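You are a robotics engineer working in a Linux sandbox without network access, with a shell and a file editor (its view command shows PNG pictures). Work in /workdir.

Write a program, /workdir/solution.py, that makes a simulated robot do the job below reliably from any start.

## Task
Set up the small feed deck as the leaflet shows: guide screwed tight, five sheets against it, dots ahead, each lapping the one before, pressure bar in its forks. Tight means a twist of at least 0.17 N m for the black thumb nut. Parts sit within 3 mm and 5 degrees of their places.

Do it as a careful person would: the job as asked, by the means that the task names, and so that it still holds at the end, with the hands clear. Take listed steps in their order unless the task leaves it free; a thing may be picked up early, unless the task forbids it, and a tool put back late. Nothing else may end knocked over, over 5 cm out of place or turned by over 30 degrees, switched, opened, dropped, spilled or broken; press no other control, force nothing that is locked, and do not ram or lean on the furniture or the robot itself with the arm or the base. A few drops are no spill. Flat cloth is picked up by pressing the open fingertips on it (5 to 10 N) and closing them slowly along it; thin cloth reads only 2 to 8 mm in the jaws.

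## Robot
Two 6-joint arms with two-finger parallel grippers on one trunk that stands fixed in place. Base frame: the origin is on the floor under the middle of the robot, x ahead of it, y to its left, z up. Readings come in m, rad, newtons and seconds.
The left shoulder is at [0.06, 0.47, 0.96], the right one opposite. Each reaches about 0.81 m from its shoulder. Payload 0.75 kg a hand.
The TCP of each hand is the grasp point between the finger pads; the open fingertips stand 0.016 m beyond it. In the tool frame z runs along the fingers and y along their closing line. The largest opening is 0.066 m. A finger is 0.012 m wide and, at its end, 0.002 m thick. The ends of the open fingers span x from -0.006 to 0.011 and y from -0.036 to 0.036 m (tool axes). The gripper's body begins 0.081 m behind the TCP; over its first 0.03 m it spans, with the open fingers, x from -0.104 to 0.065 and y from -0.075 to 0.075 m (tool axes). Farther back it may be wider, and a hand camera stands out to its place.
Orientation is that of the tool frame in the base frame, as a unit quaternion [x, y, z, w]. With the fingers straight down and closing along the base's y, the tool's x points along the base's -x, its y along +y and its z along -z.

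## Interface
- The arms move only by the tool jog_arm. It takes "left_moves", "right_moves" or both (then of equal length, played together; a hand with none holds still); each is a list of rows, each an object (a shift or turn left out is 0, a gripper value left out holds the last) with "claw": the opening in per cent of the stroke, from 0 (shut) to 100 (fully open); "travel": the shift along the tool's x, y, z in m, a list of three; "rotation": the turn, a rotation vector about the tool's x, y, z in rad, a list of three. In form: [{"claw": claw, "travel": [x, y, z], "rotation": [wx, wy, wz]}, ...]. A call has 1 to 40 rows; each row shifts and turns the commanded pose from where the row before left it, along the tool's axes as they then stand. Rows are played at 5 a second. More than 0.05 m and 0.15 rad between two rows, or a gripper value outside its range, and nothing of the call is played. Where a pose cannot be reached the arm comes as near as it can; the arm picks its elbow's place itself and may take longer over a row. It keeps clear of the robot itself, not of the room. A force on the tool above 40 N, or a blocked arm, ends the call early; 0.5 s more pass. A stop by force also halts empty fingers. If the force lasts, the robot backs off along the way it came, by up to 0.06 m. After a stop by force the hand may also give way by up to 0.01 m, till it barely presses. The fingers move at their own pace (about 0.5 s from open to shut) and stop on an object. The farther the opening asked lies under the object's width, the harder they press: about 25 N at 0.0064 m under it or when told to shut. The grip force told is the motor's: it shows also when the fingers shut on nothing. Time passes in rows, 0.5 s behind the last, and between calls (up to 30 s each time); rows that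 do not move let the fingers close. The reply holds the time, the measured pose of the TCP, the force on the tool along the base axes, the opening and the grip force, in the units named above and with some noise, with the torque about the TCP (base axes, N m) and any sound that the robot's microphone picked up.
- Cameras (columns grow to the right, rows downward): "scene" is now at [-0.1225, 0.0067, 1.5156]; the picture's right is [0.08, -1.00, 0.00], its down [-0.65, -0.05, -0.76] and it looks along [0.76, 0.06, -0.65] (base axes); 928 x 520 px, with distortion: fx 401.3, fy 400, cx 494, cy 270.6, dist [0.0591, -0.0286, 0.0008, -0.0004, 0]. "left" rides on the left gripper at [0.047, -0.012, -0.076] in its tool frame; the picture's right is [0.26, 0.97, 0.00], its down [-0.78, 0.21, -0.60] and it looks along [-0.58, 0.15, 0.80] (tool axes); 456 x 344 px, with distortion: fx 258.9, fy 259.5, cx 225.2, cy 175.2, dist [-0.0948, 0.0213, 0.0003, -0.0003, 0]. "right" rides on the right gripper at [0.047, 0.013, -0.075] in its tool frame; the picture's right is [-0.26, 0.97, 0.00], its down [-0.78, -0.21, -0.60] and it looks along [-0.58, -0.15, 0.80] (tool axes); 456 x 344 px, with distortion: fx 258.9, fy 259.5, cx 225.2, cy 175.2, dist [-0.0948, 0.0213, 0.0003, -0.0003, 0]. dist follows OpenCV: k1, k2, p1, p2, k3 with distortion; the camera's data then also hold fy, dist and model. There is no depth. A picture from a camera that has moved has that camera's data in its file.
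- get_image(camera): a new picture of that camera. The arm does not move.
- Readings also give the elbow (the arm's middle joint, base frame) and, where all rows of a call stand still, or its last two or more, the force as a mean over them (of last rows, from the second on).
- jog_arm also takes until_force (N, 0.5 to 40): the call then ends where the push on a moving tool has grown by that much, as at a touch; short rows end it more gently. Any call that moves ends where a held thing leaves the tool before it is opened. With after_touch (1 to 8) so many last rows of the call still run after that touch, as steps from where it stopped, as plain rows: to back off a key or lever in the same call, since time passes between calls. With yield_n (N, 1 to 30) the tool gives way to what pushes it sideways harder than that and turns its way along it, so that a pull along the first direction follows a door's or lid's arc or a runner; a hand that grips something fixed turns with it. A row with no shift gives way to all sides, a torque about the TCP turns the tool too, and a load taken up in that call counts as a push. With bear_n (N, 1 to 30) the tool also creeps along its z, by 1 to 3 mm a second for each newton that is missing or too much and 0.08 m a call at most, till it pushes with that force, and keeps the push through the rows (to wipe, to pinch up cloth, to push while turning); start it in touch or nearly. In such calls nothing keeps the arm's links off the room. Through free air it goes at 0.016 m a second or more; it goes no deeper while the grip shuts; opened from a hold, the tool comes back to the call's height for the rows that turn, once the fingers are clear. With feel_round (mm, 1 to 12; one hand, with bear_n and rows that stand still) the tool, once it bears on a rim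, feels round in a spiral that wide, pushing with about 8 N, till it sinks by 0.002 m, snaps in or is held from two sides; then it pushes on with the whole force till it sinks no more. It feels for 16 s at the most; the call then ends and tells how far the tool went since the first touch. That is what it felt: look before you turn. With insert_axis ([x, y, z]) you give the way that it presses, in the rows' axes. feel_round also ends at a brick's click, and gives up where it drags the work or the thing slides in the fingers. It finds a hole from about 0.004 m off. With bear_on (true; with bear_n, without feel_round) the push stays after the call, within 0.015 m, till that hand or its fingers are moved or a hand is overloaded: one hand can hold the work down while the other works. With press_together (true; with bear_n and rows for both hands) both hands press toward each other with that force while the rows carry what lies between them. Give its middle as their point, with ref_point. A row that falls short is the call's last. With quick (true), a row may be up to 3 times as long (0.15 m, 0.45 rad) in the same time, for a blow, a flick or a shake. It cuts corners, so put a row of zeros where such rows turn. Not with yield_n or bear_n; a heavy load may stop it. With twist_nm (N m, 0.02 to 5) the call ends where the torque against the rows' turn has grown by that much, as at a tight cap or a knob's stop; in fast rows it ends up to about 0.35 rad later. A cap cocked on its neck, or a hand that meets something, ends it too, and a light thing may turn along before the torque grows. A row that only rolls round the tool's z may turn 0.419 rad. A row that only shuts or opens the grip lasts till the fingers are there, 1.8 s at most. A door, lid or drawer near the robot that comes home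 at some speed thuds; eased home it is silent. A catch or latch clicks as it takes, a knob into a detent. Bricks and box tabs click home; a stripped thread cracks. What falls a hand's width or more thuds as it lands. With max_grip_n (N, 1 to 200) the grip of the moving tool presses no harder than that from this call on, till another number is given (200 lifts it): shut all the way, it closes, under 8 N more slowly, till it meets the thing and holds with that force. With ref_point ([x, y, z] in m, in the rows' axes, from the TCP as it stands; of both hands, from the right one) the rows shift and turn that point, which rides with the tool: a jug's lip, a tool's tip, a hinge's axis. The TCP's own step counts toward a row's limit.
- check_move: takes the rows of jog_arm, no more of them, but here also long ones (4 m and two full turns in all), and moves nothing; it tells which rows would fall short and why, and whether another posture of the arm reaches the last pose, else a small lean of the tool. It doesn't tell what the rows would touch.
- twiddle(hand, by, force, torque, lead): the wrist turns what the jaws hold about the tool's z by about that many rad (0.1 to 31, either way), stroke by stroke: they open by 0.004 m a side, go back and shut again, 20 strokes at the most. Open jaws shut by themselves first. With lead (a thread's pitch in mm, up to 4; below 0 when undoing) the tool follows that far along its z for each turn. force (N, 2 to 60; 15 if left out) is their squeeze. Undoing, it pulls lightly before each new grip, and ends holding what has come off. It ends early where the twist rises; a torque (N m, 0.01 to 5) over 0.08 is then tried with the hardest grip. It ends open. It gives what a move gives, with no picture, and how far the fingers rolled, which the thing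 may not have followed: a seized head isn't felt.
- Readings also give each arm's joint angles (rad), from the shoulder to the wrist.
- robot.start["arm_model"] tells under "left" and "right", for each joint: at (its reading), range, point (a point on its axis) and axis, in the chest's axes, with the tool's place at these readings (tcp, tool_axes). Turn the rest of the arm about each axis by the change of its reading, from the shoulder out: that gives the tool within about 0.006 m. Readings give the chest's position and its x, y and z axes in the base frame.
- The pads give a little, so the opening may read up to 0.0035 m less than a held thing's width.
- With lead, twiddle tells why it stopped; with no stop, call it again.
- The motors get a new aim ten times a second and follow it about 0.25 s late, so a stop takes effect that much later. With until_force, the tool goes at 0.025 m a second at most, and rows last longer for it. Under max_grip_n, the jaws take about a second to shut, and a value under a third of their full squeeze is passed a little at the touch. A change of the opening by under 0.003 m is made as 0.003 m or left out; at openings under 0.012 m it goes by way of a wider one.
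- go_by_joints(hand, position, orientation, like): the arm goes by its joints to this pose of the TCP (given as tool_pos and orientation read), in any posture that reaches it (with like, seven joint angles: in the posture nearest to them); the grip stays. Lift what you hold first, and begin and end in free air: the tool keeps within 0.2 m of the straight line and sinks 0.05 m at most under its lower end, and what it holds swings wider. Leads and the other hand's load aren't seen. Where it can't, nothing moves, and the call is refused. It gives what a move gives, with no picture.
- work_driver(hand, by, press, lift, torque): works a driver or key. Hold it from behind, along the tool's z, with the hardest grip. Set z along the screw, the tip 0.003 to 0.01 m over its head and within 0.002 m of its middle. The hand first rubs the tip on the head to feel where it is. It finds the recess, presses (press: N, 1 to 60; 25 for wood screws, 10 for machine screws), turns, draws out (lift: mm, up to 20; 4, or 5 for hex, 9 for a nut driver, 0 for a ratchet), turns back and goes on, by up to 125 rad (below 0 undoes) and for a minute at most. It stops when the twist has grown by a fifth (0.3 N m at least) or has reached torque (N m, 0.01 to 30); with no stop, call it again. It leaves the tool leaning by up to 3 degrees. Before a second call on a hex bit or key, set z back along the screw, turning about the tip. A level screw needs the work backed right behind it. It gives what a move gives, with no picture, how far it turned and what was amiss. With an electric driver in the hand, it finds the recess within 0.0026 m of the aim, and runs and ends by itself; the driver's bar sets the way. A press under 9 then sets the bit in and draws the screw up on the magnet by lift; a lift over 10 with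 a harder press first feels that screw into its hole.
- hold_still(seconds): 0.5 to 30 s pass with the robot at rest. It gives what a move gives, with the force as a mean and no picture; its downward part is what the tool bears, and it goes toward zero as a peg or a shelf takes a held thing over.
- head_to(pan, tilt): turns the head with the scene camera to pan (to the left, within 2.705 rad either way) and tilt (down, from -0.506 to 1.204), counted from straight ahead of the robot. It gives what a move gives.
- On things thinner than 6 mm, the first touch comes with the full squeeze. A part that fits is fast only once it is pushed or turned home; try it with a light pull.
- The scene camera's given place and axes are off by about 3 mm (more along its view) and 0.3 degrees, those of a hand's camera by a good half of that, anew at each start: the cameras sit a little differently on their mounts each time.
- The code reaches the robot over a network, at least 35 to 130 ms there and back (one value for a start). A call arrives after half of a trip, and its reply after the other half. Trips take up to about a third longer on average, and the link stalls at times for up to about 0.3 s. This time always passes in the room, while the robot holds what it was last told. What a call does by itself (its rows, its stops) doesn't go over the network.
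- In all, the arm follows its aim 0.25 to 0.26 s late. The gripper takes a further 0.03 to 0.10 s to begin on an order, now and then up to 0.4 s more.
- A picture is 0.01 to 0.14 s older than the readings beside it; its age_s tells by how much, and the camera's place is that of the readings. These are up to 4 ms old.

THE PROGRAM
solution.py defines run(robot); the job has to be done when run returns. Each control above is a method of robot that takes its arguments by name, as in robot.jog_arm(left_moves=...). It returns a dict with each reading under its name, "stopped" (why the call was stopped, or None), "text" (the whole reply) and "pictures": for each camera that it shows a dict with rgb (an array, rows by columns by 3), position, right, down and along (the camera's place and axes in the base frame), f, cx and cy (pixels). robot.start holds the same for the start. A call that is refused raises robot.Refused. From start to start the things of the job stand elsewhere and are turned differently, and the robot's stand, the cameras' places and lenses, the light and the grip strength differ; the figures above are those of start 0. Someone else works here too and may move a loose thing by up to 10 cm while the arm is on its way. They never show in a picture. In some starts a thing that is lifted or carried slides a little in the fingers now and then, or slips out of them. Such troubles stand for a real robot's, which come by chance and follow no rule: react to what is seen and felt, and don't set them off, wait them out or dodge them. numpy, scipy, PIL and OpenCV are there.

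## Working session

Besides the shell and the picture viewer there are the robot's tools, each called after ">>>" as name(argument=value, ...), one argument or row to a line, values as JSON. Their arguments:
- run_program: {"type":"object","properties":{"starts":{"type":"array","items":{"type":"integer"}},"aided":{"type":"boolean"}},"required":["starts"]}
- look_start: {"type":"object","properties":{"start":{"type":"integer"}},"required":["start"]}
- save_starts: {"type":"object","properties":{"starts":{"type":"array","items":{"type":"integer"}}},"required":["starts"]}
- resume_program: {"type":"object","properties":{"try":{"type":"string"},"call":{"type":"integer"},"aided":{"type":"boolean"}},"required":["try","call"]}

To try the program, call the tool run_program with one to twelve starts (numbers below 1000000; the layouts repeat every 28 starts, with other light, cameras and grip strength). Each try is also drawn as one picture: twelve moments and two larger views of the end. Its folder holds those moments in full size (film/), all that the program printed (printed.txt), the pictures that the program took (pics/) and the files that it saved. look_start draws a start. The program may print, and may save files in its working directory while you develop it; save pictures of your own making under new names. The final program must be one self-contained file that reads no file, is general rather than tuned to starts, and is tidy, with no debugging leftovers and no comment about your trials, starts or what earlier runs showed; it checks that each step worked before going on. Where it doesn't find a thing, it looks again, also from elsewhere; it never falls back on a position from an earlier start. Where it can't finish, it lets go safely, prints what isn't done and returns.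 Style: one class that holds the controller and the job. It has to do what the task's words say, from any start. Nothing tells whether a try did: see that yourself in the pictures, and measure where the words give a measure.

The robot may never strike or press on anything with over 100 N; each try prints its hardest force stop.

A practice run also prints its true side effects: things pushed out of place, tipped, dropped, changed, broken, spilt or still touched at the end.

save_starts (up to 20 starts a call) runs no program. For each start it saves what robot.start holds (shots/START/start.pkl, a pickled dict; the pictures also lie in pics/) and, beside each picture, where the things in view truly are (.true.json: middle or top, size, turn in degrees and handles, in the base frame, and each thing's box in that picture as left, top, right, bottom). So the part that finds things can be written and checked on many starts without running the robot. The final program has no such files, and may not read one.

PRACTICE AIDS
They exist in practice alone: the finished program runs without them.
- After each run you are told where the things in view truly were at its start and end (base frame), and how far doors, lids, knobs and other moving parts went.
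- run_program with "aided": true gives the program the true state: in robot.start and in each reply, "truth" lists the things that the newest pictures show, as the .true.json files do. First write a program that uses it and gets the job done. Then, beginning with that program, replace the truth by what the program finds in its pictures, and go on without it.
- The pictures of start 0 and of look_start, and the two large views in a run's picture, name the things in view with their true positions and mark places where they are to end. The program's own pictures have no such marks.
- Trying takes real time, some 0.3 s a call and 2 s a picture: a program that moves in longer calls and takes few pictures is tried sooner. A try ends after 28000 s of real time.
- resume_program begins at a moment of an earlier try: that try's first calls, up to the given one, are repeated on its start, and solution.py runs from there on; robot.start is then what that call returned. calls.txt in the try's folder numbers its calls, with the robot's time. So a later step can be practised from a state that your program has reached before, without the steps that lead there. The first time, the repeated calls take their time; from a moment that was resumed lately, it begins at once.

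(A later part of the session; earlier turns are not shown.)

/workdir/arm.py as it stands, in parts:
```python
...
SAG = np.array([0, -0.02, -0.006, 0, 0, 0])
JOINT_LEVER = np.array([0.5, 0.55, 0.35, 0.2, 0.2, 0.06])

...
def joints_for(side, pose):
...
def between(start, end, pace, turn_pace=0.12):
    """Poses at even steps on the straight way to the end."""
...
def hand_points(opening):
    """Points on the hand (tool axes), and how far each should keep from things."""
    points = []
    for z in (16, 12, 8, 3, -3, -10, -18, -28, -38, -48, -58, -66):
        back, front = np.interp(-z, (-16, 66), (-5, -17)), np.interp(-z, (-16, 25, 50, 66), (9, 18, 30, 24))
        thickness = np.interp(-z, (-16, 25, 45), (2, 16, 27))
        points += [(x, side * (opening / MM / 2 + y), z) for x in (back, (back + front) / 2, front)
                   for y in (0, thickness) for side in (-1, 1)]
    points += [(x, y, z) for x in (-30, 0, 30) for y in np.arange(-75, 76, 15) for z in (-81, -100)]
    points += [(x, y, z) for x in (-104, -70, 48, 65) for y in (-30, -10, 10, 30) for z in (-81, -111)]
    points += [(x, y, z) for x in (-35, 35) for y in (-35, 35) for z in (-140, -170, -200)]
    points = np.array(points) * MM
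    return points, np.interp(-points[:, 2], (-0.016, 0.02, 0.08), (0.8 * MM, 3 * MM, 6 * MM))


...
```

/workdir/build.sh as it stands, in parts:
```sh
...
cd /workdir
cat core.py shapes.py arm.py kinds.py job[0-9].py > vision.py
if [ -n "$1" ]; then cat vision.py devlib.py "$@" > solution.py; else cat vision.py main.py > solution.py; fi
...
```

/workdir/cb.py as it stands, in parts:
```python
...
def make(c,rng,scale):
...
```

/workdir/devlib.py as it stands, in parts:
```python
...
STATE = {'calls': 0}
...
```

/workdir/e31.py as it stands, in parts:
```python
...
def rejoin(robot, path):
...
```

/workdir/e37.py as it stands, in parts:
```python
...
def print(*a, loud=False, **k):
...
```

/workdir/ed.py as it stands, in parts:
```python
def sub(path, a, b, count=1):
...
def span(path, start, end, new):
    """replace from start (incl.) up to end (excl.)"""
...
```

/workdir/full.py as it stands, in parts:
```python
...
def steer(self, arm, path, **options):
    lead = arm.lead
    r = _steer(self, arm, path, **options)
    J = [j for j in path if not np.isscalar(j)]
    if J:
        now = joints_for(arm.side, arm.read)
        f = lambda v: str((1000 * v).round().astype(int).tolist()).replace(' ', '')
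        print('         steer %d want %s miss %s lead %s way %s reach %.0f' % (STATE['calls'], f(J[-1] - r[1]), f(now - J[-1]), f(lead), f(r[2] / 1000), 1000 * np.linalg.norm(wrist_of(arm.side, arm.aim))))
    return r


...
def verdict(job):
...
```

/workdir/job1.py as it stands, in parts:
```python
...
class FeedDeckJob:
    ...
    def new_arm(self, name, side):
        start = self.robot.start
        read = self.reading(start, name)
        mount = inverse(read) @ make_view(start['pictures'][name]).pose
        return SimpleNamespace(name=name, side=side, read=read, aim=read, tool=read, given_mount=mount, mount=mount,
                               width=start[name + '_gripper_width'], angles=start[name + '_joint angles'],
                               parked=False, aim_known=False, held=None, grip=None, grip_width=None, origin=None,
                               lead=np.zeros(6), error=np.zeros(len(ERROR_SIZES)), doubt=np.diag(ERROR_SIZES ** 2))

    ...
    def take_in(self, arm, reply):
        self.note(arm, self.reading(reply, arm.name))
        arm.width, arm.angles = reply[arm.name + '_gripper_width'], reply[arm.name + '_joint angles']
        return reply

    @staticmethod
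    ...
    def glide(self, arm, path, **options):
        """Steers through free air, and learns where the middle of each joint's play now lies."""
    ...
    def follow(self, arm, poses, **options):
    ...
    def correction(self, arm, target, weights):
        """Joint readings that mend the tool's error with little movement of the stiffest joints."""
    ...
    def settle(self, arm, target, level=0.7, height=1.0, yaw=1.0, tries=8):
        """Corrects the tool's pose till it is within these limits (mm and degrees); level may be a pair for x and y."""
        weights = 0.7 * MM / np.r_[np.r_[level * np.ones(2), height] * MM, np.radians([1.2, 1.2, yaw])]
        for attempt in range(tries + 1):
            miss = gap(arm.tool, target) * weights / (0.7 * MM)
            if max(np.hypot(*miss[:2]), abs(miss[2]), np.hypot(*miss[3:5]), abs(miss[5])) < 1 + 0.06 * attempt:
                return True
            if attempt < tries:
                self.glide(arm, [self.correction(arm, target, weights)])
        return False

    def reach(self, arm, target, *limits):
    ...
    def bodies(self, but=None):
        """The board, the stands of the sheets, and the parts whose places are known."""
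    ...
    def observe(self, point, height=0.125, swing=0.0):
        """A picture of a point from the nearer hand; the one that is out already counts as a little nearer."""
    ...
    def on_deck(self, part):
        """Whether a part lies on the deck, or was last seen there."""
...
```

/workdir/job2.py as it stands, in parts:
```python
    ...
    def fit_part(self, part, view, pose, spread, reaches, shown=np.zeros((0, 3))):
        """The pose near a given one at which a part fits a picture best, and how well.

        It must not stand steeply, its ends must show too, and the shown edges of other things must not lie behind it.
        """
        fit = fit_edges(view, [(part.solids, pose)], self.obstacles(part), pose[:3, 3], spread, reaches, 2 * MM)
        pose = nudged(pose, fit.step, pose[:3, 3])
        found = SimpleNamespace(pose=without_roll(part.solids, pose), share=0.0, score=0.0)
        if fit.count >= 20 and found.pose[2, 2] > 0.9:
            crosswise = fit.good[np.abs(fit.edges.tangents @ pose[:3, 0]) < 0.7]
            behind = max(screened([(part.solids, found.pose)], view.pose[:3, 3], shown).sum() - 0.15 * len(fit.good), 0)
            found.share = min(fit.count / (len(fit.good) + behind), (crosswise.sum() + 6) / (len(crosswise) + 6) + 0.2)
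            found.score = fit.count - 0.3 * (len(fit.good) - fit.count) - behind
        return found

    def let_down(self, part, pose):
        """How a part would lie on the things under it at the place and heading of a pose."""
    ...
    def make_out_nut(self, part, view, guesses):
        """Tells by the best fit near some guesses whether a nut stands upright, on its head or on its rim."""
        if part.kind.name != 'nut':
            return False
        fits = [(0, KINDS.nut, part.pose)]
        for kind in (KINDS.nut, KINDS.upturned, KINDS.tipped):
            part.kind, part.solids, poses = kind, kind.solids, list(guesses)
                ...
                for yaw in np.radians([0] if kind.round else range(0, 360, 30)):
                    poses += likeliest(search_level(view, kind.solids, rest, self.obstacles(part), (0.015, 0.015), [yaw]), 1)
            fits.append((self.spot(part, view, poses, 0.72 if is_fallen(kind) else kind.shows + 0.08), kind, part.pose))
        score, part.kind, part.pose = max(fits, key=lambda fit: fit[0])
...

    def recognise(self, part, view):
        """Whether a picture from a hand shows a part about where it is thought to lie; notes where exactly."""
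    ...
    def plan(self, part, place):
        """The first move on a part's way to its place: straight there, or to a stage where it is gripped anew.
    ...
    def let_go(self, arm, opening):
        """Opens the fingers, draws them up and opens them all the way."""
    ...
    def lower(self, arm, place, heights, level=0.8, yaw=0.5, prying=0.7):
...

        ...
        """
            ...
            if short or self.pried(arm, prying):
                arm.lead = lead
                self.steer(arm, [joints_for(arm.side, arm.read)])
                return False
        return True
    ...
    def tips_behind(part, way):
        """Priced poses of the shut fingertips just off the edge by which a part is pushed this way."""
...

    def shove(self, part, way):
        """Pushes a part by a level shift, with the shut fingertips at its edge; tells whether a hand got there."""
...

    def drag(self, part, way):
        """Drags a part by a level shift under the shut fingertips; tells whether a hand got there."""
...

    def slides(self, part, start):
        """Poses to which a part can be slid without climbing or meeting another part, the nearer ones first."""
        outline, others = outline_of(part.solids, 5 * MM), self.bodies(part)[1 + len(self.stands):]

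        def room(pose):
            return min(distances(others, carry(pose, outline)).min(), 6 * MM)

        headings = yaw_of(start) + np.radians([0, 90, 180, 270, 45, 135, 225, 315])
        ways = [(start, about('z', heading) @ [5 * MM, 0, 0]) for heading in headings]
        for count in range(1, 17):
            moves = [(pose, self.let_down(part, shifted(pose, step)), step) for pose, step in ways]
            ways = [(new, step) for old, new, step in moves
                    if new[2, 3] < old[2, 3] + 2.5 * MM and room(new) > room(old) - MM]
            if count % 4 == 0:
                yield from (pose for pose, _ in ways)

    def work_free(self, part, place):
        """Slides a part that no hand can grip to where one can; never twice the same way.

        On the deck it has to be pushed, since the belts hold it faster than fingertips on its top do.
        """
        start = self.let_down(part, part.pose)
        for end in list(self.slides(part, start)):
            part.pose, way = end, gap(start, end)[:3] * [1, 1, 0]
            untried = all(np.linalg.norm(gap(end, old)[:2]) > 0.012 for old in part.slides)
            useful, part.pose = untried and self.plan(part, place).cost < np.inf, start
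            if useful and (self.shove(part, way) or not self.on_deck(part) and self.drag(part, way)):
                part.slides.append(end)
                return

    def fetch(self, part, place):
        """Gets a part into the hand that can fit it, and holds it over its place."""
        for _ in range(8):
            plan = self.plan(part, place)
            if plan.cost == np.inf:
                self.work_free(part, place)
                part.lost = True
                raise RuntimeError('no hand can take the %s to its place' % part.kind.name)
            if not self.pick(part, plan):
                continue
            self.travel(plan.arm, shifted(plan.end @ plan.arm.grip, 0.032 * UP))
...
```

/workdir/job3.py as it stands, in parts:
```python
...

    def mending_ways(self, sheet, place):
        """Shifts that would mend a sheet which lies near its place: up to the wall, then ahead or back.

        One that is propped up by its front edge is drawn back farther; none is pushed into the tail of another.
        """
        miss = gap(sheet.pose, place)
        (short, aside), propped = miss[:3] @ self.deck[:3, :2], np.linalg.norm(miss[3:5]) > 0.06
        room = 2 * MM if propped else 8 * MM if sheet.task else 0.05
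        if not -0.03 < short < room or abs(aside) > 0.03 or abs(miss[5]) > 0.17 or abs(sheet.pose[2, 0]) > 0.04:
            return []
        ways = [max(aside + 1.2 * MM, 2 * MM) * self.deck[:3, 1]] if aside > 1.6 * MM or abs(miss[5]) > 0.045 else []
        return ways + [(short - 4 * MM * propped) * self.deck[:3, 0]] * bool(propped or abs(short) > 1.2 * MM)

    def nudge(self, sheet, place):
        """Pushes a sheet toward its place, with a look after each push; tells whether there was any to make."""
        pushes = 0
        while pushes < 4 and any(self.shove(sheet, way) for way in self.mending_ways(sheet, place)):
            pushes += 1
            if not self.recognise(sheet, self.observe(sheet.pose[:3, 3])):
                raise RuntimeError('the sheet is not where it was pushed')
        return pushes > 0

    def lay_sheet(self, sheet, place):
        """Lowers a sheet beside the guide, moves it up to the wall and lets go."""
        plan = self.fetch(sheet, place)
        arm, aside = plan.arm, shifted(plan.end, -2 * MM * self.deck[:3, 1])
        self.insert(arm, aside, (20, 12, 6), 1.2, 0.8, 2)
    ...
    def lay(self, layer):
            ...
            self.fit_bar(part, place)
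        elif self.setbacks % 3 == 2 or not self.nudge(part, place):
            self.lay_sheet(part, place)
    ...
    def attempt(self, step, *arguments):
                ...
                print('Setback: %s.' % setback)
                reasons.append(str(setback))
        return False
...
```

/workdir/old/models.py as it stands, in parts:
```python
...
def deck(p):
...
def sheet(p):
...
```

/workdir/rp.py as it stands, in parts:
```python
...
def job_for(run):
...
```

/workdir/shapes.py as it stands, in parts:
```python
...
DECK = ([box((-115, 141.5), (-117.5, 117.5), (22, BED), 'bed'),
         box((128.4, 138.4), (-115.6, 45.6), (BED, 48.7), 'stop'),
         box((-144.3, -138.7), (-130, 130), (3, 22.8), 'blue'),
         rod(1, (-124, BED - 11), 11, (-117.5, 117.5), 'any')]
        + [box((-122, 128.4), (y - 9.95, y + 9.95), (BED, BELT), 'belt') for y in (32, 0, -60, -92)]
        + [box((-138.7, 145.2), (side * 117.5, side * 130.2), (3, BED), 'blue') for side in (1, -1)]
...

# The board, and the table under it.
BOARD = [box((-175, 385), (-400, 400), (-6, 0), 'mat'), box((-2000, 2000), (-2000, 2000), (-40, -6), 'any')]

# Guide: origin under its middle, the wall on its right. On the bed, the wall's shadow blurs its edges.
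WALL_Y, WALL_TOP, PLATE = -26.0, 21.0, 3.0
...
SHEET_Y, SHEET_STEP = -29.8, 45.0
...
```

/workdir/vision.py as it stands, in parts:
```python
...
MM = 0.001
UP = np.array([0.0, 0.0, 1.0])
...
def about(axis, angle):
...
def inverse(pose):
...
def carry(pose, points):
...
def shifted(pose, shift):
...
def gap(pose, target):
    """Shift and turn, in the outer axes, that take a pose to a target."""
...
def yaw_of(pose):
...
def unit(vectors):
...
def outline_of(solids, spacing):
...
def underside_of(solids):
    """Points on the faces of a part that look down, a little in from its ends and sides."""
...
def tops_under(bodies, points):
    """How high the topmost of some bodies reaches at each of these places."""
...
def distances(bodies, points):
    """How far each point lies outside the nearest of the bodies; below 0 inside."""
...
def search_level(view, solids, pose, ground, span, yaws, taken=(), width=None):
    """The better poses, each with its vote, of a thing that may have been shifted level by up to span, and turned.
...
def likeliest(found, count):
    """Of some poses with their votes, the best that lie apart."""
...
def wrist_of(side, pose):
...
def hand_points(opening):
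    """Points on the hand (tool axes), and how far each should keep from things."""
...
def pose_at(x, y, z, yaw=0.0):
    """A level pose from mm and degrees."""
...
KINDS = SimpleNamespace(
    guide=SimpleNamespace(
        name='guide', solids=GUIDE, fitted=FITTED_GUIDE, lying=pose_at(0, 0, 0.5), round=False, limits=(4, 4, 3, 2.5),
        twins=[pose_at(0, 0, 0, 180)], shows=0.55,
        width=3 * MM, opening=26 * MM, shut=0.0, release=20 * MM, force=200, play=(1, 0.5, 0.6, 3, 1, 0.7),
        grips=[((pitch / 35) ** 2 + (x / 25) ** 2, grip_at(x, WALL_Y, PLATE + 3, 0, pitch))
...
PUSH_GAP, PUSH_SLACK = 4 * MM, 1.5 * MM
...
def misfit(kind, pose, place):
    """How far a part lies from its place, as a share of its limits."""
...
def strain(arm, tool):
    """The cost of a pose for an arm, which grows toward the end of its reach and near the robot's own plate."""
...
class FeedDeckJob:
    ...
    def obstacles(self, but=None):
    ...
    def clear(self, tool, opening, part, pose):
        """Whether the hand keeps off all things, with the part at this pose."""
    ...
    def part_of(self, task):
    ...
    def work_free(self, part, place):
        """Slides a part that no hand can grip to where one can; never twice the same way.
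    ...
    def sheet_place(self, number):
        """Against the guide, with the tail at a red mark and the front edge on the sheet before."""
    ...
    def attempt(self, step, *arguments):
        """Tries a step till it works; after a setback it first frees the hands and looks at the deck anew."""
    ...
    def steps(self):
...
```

```bash
cd /workdir && cat > t12.py <<'E'
from ff import *
import pickle,sys
def load(path):
    job=job_for(''); st=pickle.load(open(path,'rb'))[1]; vars(job).update(st)
    for p in job.parts: p.kind=getattr(KINDS,p.kind.name)
    return job
if __name__=='__main__':
    job=load('runs/076_start21/ck_s10.pkl'); print(job.deck[:3,3])
    s=job.part_of(4); s.lost=False; s.pose=job.deck@pose_at(-92.76,-35.2,41.1,-89.62); place=job.sheet_place(4)
    def set_tips(part,poses,way):
        options = [(cost + strain(arm, pose) + strain(arm, shifted(pose, way)), arm, pose) for cost, pose in poses for arm in job.arms]
        for cost, arm, pose in sorted(options, key=lambda option: option[0]):
            if cost < np.inf and all(job.clear(shifted(pose, share * way), 0.0, part, shifted(part.pose, share * way)) for share in (0, 0.25, 0.5, 0.75, 1)):
                L=inverse(job.deck)@pose
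                print('way',(way*1000).round(),cost,arm.name,(L[:3,3]*1000).round(1),L[:3,:3].round(2).tolist())
                pts,m=hand_points(0.0)
                for h in (0,5,10):
                    d=distances(job.obstacles(),carry(shifted(pose,h*MM*UP),pts)); i=np.argsort(d-m)[:3]; print(h,(pts[i]*1000).round().tolist(),(d[i]*1000).round(1))
                print('tip',carry(L,np.array([[-5,0,16],[9,0,16]])*MM)*1000)
                return None,None
        print('way',(way*1000).round(),'none')
        return None,None
    job.set_tips=set_tips
    job.work_free(s,place)
E
python3 t12.py 2>&1 | head -40
```

```text
[0.5 0.1 0.7]
way [ -0. -25.   0.] none
way [-25.   0.   0.] none
way [-18. -18.   0.] none
way [ -0. -45.   0.] none
way [-45.   0.  -0.] none
way [-33. -32.   0.] none
way [ -1. -65.   0.] 9.778721950132418 left [-93.4  58.3  58.1] [[0.01, -1.0, 0.0], [-1.0, -0.01, 0.0], [0.0, 0.0, -1.0]]
0 [[2.0, 6.0, 3.0], [2.0, -0.0, 3.0], [2.0, 0.0, 3.0]] [1.8 1.9 1.9]
5 [[2.0, 5.0, 8.0], [2.0, -0.0, 8.0], [2.0, 0.0, 8.0]] [2. 2. 2.]
10 [[9.0, -2.0, 16.0], [9.0, -0.0, 16.0], [9.0, 0.0, 16.0]] [1.8 1.8 1.8]
tip [[-93.4  63.3  42.1]
 [-93.3  49.3  42.1]]
way [-47. -46.  -0.] none
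way [ -1. -85.  -0.] 9.0 left [-93.4  54.2  58.1] [[-0.01, 1.0, 0.0], [1.0, 0.01, 0.0], [0.0, 0.0, -1.0]]
0 [[2.0, -6.0, 3.0], [-5.0, 2.0, 16.0], [-5.0, 0.0, 16.0]] [2.7 1.9 1.9]
5 [[-5.0, 2.0, 16.0], [-5.0, -0.0, 16.0], [-5.0, 0.0, 16.0]] [1.9 1.9 1.9]
10 [[-5.0, 2.0, 16.0], [-5.0, -0.0, 16.0], [-5.0, 0.0, 16.0]] [1.9 1.9 1.9]
tip [[-93.3  49.2  42.1]
 [-93.4  63.2  42.1]]
```

```bash
cd /workdir
cat > /tmp/e.py <<'E'
from ed import *
sub('arm.py', "for x in (back, (back + front) / 2, front)", "for x in np.linspace(back, front, 5)")
sub('job1.py', "parked=False, aim_known=False, held=None, grip=None, grip_width=None, origin=None,\n",
    "parked=False, pressed=False, aim_known=False,\n                               held=None, grip=None, grip_width=None, origin=None,\n")
sub('job1.py', """        arm.width, arm.angles = reply[arm.name + '_gripper_width'], reply[arm.name + '_joint angles']
""", """        arm.width, arm.angles = reply[arm.name + '_gripper_width'], reply[arm.name + '_joint angles']
        arm.pressed = np.linalg.norm(np.divide(reply[arm.name + '_wrist_force'], FREE_FORCE)) > 1
""")
sub('arm.py', "JOINT_LEVER = ", "FREE_FORCE = (24, 24, 16)\nJOINT_LEVER = ")
sub('job1.py', '''        """Corrects the tool's pose till it is within these limits (mm and degrees); level may be a pair for x and y."""
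''', '''        """Corrects the tool's pose till it is within these limits (mm and degrees), or presses on something.

        The level limit may be a pair, for x and y.
        """
''')
sub('job1.py', """            if attempt < tries:
                self.glide(arm, [self.correction(arm, target, weights)])
        return False
""", """            if attempt == tries or attempt and arm.pressed:
                return False
            self.glide(arm, [self.correction(arm, target, weights)])

    def ease(self, arm, lead):
        \"\"\"Takes the push off a hand that was held up, and goes back to the lead that its joints had before.\"\"\"
        arm.lead = lead
        self.steer(arm, [joints_for(arm.side, arm.read)])
""")
sub('job1.py', """            arm.lead = lead
            self.steer(arm, [joints_for(arm.side, arm.read)])
            raise RuntimeError""", """            self.ease(arm, lead)
            raise RuntimeError""")
sub('job2.py', """                arm.lead = lead
                self.steer(arm, [joints_for(arm.side, arm.read)])
                return False""", """                self.ease(arm, lead)
                return False""")
sub('job2.py', """        It must not stand steeply, its ends must show too, and the shown edges of other things must not lie behind it.
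""", """        It must lie on the table and not stand steeply, its ends must show too, and the shown edges of other things
        must not lie behind it.
""")
sub('job2.py', """        if fit.count >= 20 and found.pose[2, 2] > 0.9:
""", """        on_table = carry(inverse(self.deck), pose[:3, 3])[0] > TABLE_EDGE * MM
        if fit.count >= 20 and on_table and found.pose[2, 2] > (0.6 if part.kind is KINDS.nut else 0.9):
""")
sub('shapes.py', "# The board, and the table under it.\n", "# The board, the table under it, and where that ends toward the robot.\n")
sub('shapes.py', "(-40, -6), 'any')]\n", "(-40, -6), 'any')]\nTABLE_EDGE = -197.0\n")
span('job2.py', "    def shove(self, part, way):", "    def drag(self", '''    def shove(self, part, way, onward=np.zeros(3)):
        """Pushes a part by a level shift, with the shut fingertips at its edge; tells whether a hand got there.

        With an onward shift the fingertips then wipe along that edge, and take it along.
        """
        length = np.linalg.norm(way) + PUSH_GAP + PUSH_SLACK
        arm, start = self.set_tips(part, self.tips_behind(part, way), length * unit(way) + onward)
        if arm:
            part.lost, lead = True, arm.lead
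            for gone in np.r_[np.arange(length - 6 * MM, 3 * MM, -6 * MM)[::-1], length - 2.5 * MM, length]:
                if not arm.pressed:
                    self.settle(arm, shifted(start, gone * unit(way)), 0.9, 0.8, 2, tries=3)
            self.ease(arm, lead)
            end = shifted(arm.tool, onward)
            self.follow(arm, between(arm.tool, end, 0.004) + [shifted(end, -4 * MM * unit(way))])
            self.let_go(arm, 0.0)
            part.pose = self.let_down(part, shifted(part.pose, way + onward / 2))
        return bool(arm)

''')
span('job2.py', "    def slides(self, part, start):", "    def fetch(self", '''    def slides(self, part, start):
        """Poses to which a part can be slid without climbing or meeting another part, the nearer ones first."""
        outline, underside = outline_of(part.solids, 5 * MM), underside_of(part.solids)
        below = [(DECK, self.deck)] + self.bodies(part)

        def room(pose):
            return min(distances(below[2 + len(self.stands):], carry(pose, outline)).min(), 6 * MM)

        def climb(pose):
            points = carry(pose, underside)
            return (tops_under(below, points) - points[:, 2]).max()

        headings = yaw_of(start) + np.radians([0, 90, 180, 270, 45, 135, 225, 315])
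        ways = [(start, about('z', heading) @ [5 * MM, 0, 0]) for heading in headings]
        for count in range(1, 17):
            moves = [(pose, self.let_down(part, shifted(pose, step)), step) for pose, step in ways
                     if climb(shifted(pose, step)) < max(climb(pose), 0) + 1.5 * MM]
            ways = [(new, step) for old, new, step in moves if room(new) > room(old) - MM]
            if count % 4 == 0:
                yield from (pose for pose, _ in ways)

    def work_free(self, part, place):
        """Slides a part that no hand can grip to where one can; never twice the same way.

        On the deck it has to be pushed, since the belts hold it faster than fingertips on its top do. A sheet that
        is hemmed in there is pushed up to the guide by its free end, and this end is swung back.
        """
        start = self.let_down(part, part.pose)
        for end in list(self.slides(part, start)):
            part.pose, way = end, gap(start, end)[:3] * [1, 1, 0]
            untried = all(np.linalg.norm(gap(end, old)[:2]) > 0.012 for old in part.slides)
            useful, part.pose = untried and self.plan(part, place).cost < np.inf, start
            if useful:
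                part.slides.append(end)
                if self.shove(part, way) or not self.on_deck(part) and self.drag(part, way):
                    return
                part.slides.pop()
        if part.kind is KINDS.sheet and self.on_deck(part):
            aside = max(SHEET_Y * MM - carry(inverse(self.deck), start[:3, 3])[1], 0.1 * MM)
            self.shove(part, aside * self.deck[:3, 1], self.deck[:3, :3] @ [-0.022, 0.003, 0])

''')
span('job3.py', "    def mending_ways(self", "    def lay_sheet(self", '''    def mending_ways(self, sheet, place):
        """Shifts that would mend a sheet which lies near its place: ahead or back, else up to the wall.

        One that is propped up by its front edge is drawn back farther; none is pushed into the tail of another.
        """
        miss = gap(sheet.pose, place)
        (short, aside), propped = miss[:3] @ self.deck[:3, :2], np.linalg.norm(miss[3:5]) > 0.06
        room = 2 * MM if propped else 8 * MM if sheet.task else 0.05
        if not -0.03 < short < room or abs(aside) > 0.03 or abs(miss[5]) > 0.17 or abs(sheet.pose[2, 0]) > 0.04:
            return []
        ways = [(short - 4 * MM * propped) * self.deck[:3, 0]] if propped or abs(short) > 1.2 * MM else []
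        return ways + [aside * self.deck[:3, 1]] * bool(aside > 1.2 * MM)

    def nudge(self, sheet, place):
        """Pushes a sheet that no hand can grip toward its place; tells whether there was any push to make."""
        pushes = 0
        while (pushes < 4 and self.plan(sheet, place).cost == np.inf
               and any(self.shove(sheet, way) for way in self.mending_ways(sheet, place))):
            pushes += 1
            if not self.recognise(sheet, self.observe(sheet.pose[:3, 3])):
                raise RuntimeError('the sheet is not where it was pushed')
            if misfit(sheet.kind, sheet.pose, place) < 0.9:
                break
        return pushes > 0

''')
sub('job3.py', "elif self.setbacks % 3 == 2 or not self.nudge(part, place):", "elif not self.nudge(part, place):")
sub('job3.py', "reasons.append(str(setback))", "reasons.append(str(setback).split(':')[0])")
E
python3 /tmp/e.py 2>&1 || (cp /tmp/e.py ./_e.py && python3 _e.py); cat ed.py; ./build.sh full.py e31.py e37.py; python3 unused.py; python3 t12.py 2>&1 | head -40
```

```text
def sub(path, a, b, count=1):
    s=open(path).read()
    assert a in s, (path, a[:70])
    open(path,'w').write(s.replace(a,b,count))
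def span(path, start, end, new):
    """replace from start (incl.) up to end (excl.)"""
    s=open(path).read()
    i=s.index(start); j=s.index(end,i+1) if end else len(s)
    open(path,'w').write(s[:i]+new+s[j:])
2489 solution.py
unused method __init__
unused method run
unused method __init__
unused method __getattr__
unused fn run
unused fn tr
unused fn adopt
unused fn restart
unused fn rejoin
unused locals in held_error {'arm'}
1288 125 poses += likeliest(search_level(view, kind.solids, rest, sel
2079 158 go = RNG.random() < DROPS.get(kind.name, 0) and STATE.get('d
2118 138 LOG.append(dict(call=STATE['calls'], cam=kw['camera'], pictu
2125 132 print('   [%d] CLIP %s' % (STATE['calls'], [l for l in r['te
2139 129 if e['picture']['rgb'].shape == view.rgb.shape and np.array_
2140 201 name = next((n for n in ('DECK', 'GUIDE', 'FITTED_GUIDE', 'N
2141 176 e['fits'].append(dict(name=name, pose=view.pose.copy(), hidd
2145 170 print('      pic %d %s fit %s share %.2f n %d step %s' % (i,
2163 154 vars(p).setdefault('elusive', False), vars(p).setdefault('tu
2191 139 print('calls %d pictures %d cpu %.0f t %.0f' % (STATE['calls
2227 160 extra = 'inf' if r.cost == np.inf else '%s cost %.1f staged 
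2229 182 extra = 'inf' if r.cost == np.inf else '%s pitch %.0f from %
2233 308 extra = 'turns %.2f %s %s w %.1f miss %s F %s T %s' % (a[0].
2236 138 extra = str(r) + ' held %s w %.1f F %s' % (ondeck(self, arm.
2237 141 elif name in ('make_out_nut', 'recognise', 'lies_at', 'searc
2238 131 extra = '%s %s %s' % (r, next((n for n, v in vars(KINDS).ite
2251 184 traced(FeedDeckJob, 'make_out_nut work_free shove drag put_a
2266 178 return np.r_[(T[0]['centre'] - c - STATE.get('deck_off', 0))
2277 158 print('         held %d %s err %s w %.1f z %.0f' % (STATE['c
2293 205 print('         steer %d want %s miss %s lead %s way %s reac
2308 127 for name, places in (('guide', [(2.0, 78.5, 46)]), ('nut', [
2314 155 out.append('%s%s' % (name[0], '.' if np.hypot(*e[:2]) < 1.5 
2321 121 job, first = FeedDeckJob(robot) if not RESUME else restore(F
2360 122 STATE['tdeck'] = frame([*d[0]['centre'][:2], d[0]['centre'][
2404 168 spot = pose_at(rng.uniform(-120, 100), rng.uniform(-100, 30)
2426 138 step = np.r_[np.array([rng.uniform(-22, 14), rng.uniform(-12
2477 298 STATE.setdefault('why', []).append(next((c for key, c in (('
2486 123 STATE.setdefault('why', []).append(dict(shove='>' if r else 
[0.5 0.1 0.7]
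way [ -0. -25.   0.] none
way [-25.   0.   0.] none
way [-18. -18.   0.] none
way [ -0. -45.   0.] none
way [-45.   0.   0.] none
way [-33. -32.   0.] none
way [ -1. -65.   0.] none
way [-47. -46.   0.] none
way [ -1. -85.   0.] none
way [-22.  14.   0.] 6.123233995736766e-17 right [ -90.6 -122.9   55.1] [[-1.0, -0.0, 0.0], [-0.0, 1.0, 0.0], [0.0, 0.0, -1.0]]
0 [[-5.0, -0.0, 16.0], [-5.0, 0.0, 16.0], [-5.0, -2.0, 16.0]] [2.1 2.1 2.1]
5 [[9.0, 2.0, 16.0], [6.0, 2.0, 16.0], [2.0, 2.0, 16.0]] [5.5 5.5 5.6]
10 [[9.0, 2.0, 16.0], [6.0, 2.0, 16.0], [2.0, 2.0, 16.0]] [7.7 7.7 7.7]
tip [[ -85.6 -122.9   39.1]
 [ -99.6 -122.9   39.1]]
```

```bash
cd /workdir && grep -c "def ease\|pressed" job1.py; rm -f _e.py; grep -h "checkpoint s" runs/076_start{21,12,3,23,15}/trace.txt
python3 - <<'E'
from ed import *
sub('job2.py', """                    poses += likeliest(search_level(view, kind.solids, rest, self.obstacles(part), (0.015, 0.015), [yaw]), 1)
""", """                    found = search_level(view, kind.solids, rest, self.obstacles(part), (0.015, 0.015), [yaw])
                    poses += likeliest(found, 1)
""")
sub('full.py', """way %s reach %.0f' % (STATE['calls'], f(J[-1] - r[1]), f(now - J[-1]), f(lead), f(r[2] / 1000), 1000 * np.linalg.norm(wrist_of(arm.side, arm.aim))))""",
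 """way %s reach %.0f F %s%s' % (STATE['calls'], f(J[-1] - r[1]), f(now - J[-1]), f(lead), f(r[2] / 1000), 1000 * np.linalg.norm(wrist_of(arm.side, arm.aim)), f(np.array(r[0][arm.name + '_wrist_force']) / 1000), ' PRESSED' * bool(arm.pressed)))""")
E
cat > e38.py <<'E'


import glob, re


def dev_run(robot):
    best = (1e9,)
    for f in glob.glob('/workdir/runs/%s_start*/trace.txt' % FROM):
        for step, call, t in re.findall(r'checkpoint s(\d+) at call (\d+), t (\d+)', open(f).read()):
            ck = f.replace('trace.txt', 'ck_s%s.pkl' % step)
            d = abs(float(t) - robot.start['time_s'])
            if d < 8 and (f.split('/')[-2], int(step)) in CASES:
                best = min(best, (d, ck, int(step)))
    print(best, loud=True)
    job = rejoin(robot, best[1])
    step = job.steps()[best[2]]
    STATE['why'], c0 = [], STATE['calls']
    print('#### step %d %s' % (best[2], step[0]))
    ok = job.attempt(*step[1:])
    print('   step %d' % best[2], 'OK' if ok else 'FAILED', ''.join(STATE['why']), STATE['calls'] - c0, loud=True)
    job.attempt(job.withdraw)
    verdict(job)


FROM = '076'
CASES = [('076_start21', 10), ('076_start12', 7), ('076_start3', 8), ('076_start23', 2), ('076_start15', 4), ('076_start3', 6)]
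E
./build.sh full.py e31.py e37.py e38.py
```

```text
4
== checkpoint s2 at call 118, t 217
== checkpoint s4 at call 253, t 562
== checkpoint s6 at call 354, t 864
== checkpoint s7 at call 428, t 998
== checkpoint s8 at call 531, t 1190
== checkpoint s9 at call 584, t 1288
== checkpoint s10 at call 753, t 1558
== checkpoint s2 at call 88, t 189
== checkpoint s4 at call 437, t 748
== checkpoint s6 at call 654, t 1222
== checkpoint s7 at call 774, t 1434
== checkpoint s2 at call 98, t 224
== checkpoint s4 at call 282, t 587
== checkpoint s6 at call 492, t 1182
== checkpoint s7 at call 641, t 1427
== checkpoint s8 at call 772, t 1710
== checkpoint s2 at call 88, t 189
== checkpoint s4 at call 359, t 864
== checkpoint s2 at call 92, t 200
== checkpoint s4 at call 278, t 730
2516 solution.py
```

>>> resume_program(
  try="076_start21",
  call=753,
  aided=true,
)

```text
start 21: the program ran to its end; ended at 2131 s after 177 calls; force stops 0; side effects: none; picture: runs/077_start21/film.png
truly, at the start (base frame, m): small feed deck middle [0.482, 0.057, 0.774], turned -91.0 degrees; aluminium guide middle [0.473, -0.138, 0.746], turned -91.0 degrees; small tag sheet middle [0.42, 0.248, 0.746], turned 1.0 degrees; small tag sheet middle [0.421, 0.332, 0.746], turned -2.0 degrees; small tag sheet middle [0.423, 0.416, 0.746], turned 0.0 degrees; small tag sheet middle [0.601, 0.303, 0.746], turned -3.0 degrees; small tag sheet middle [0.602, 0.387, 0.746], turned 0.0 degrees; pressure bar middle [0.501, -0.292, 0.758], turned -1.0 degrees; black thumb nut middle [0.638, -0.233, 0.743], turned -155.0 degrees; black thumb nut middle [0.379, -0.228, 0.743], turned -43.0 degrees; feed deck board middle [0.587, 0.055, 0.742], turned -91.0 degrees; feed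 deck leaflet middle [0.762, 0.053, 0.869], turned -91.0 degrees
truly, at the end (base frame, m): small feed deck middle [0.481, 0.058, 0.774], turned -91.0 degrees; aluminium guide middle [0.484, 0.137, 0.782], turned -91.0 degrees; small tag sheet middle [0.4, 0.029, 0.78], turned -91.0 degrees; small tag sheet middle [0.489, 0.026, 0.78], turned -91.0 degrees; small tag sheet middle [0.446, 0.027, 0.78], turned -91.0 degrees; small tag sheet middle [0.582, 0.027, 0.778], turned -91.0 degrees; small tag sheet middle [0.534, 0.027, 0.78], turned -91.0 degrees; pressure bar middle [0.501, -0.292, 0.758], turned -1.0 degrees; black thumb nut middle [0.405, 0.149, 0.782], turned 130.0 degrees; black thumb nut middle [0.53, 0.147, 0.782], turned -135.0 degrees; folded red t-shirt middle [0.481, -0.475, 0.761], turned -89.0 degrees; folded red t-shirt middle [0.48, -0.483, 0.74], turned -91.0 degrees
(0.40000000000009095, '/workdir/runs/076_start21/ck_s10.pkl', 10)
   step 10 OK /////////>P//////>P///////>P///////>P/>PL 173
g. n. n. b[-81,-350,-44] s[2,1,0] s. s[-1,-2,0] s[1,-2,0] s.
calls 930 pictures 34 cpu 445 t 2131
```

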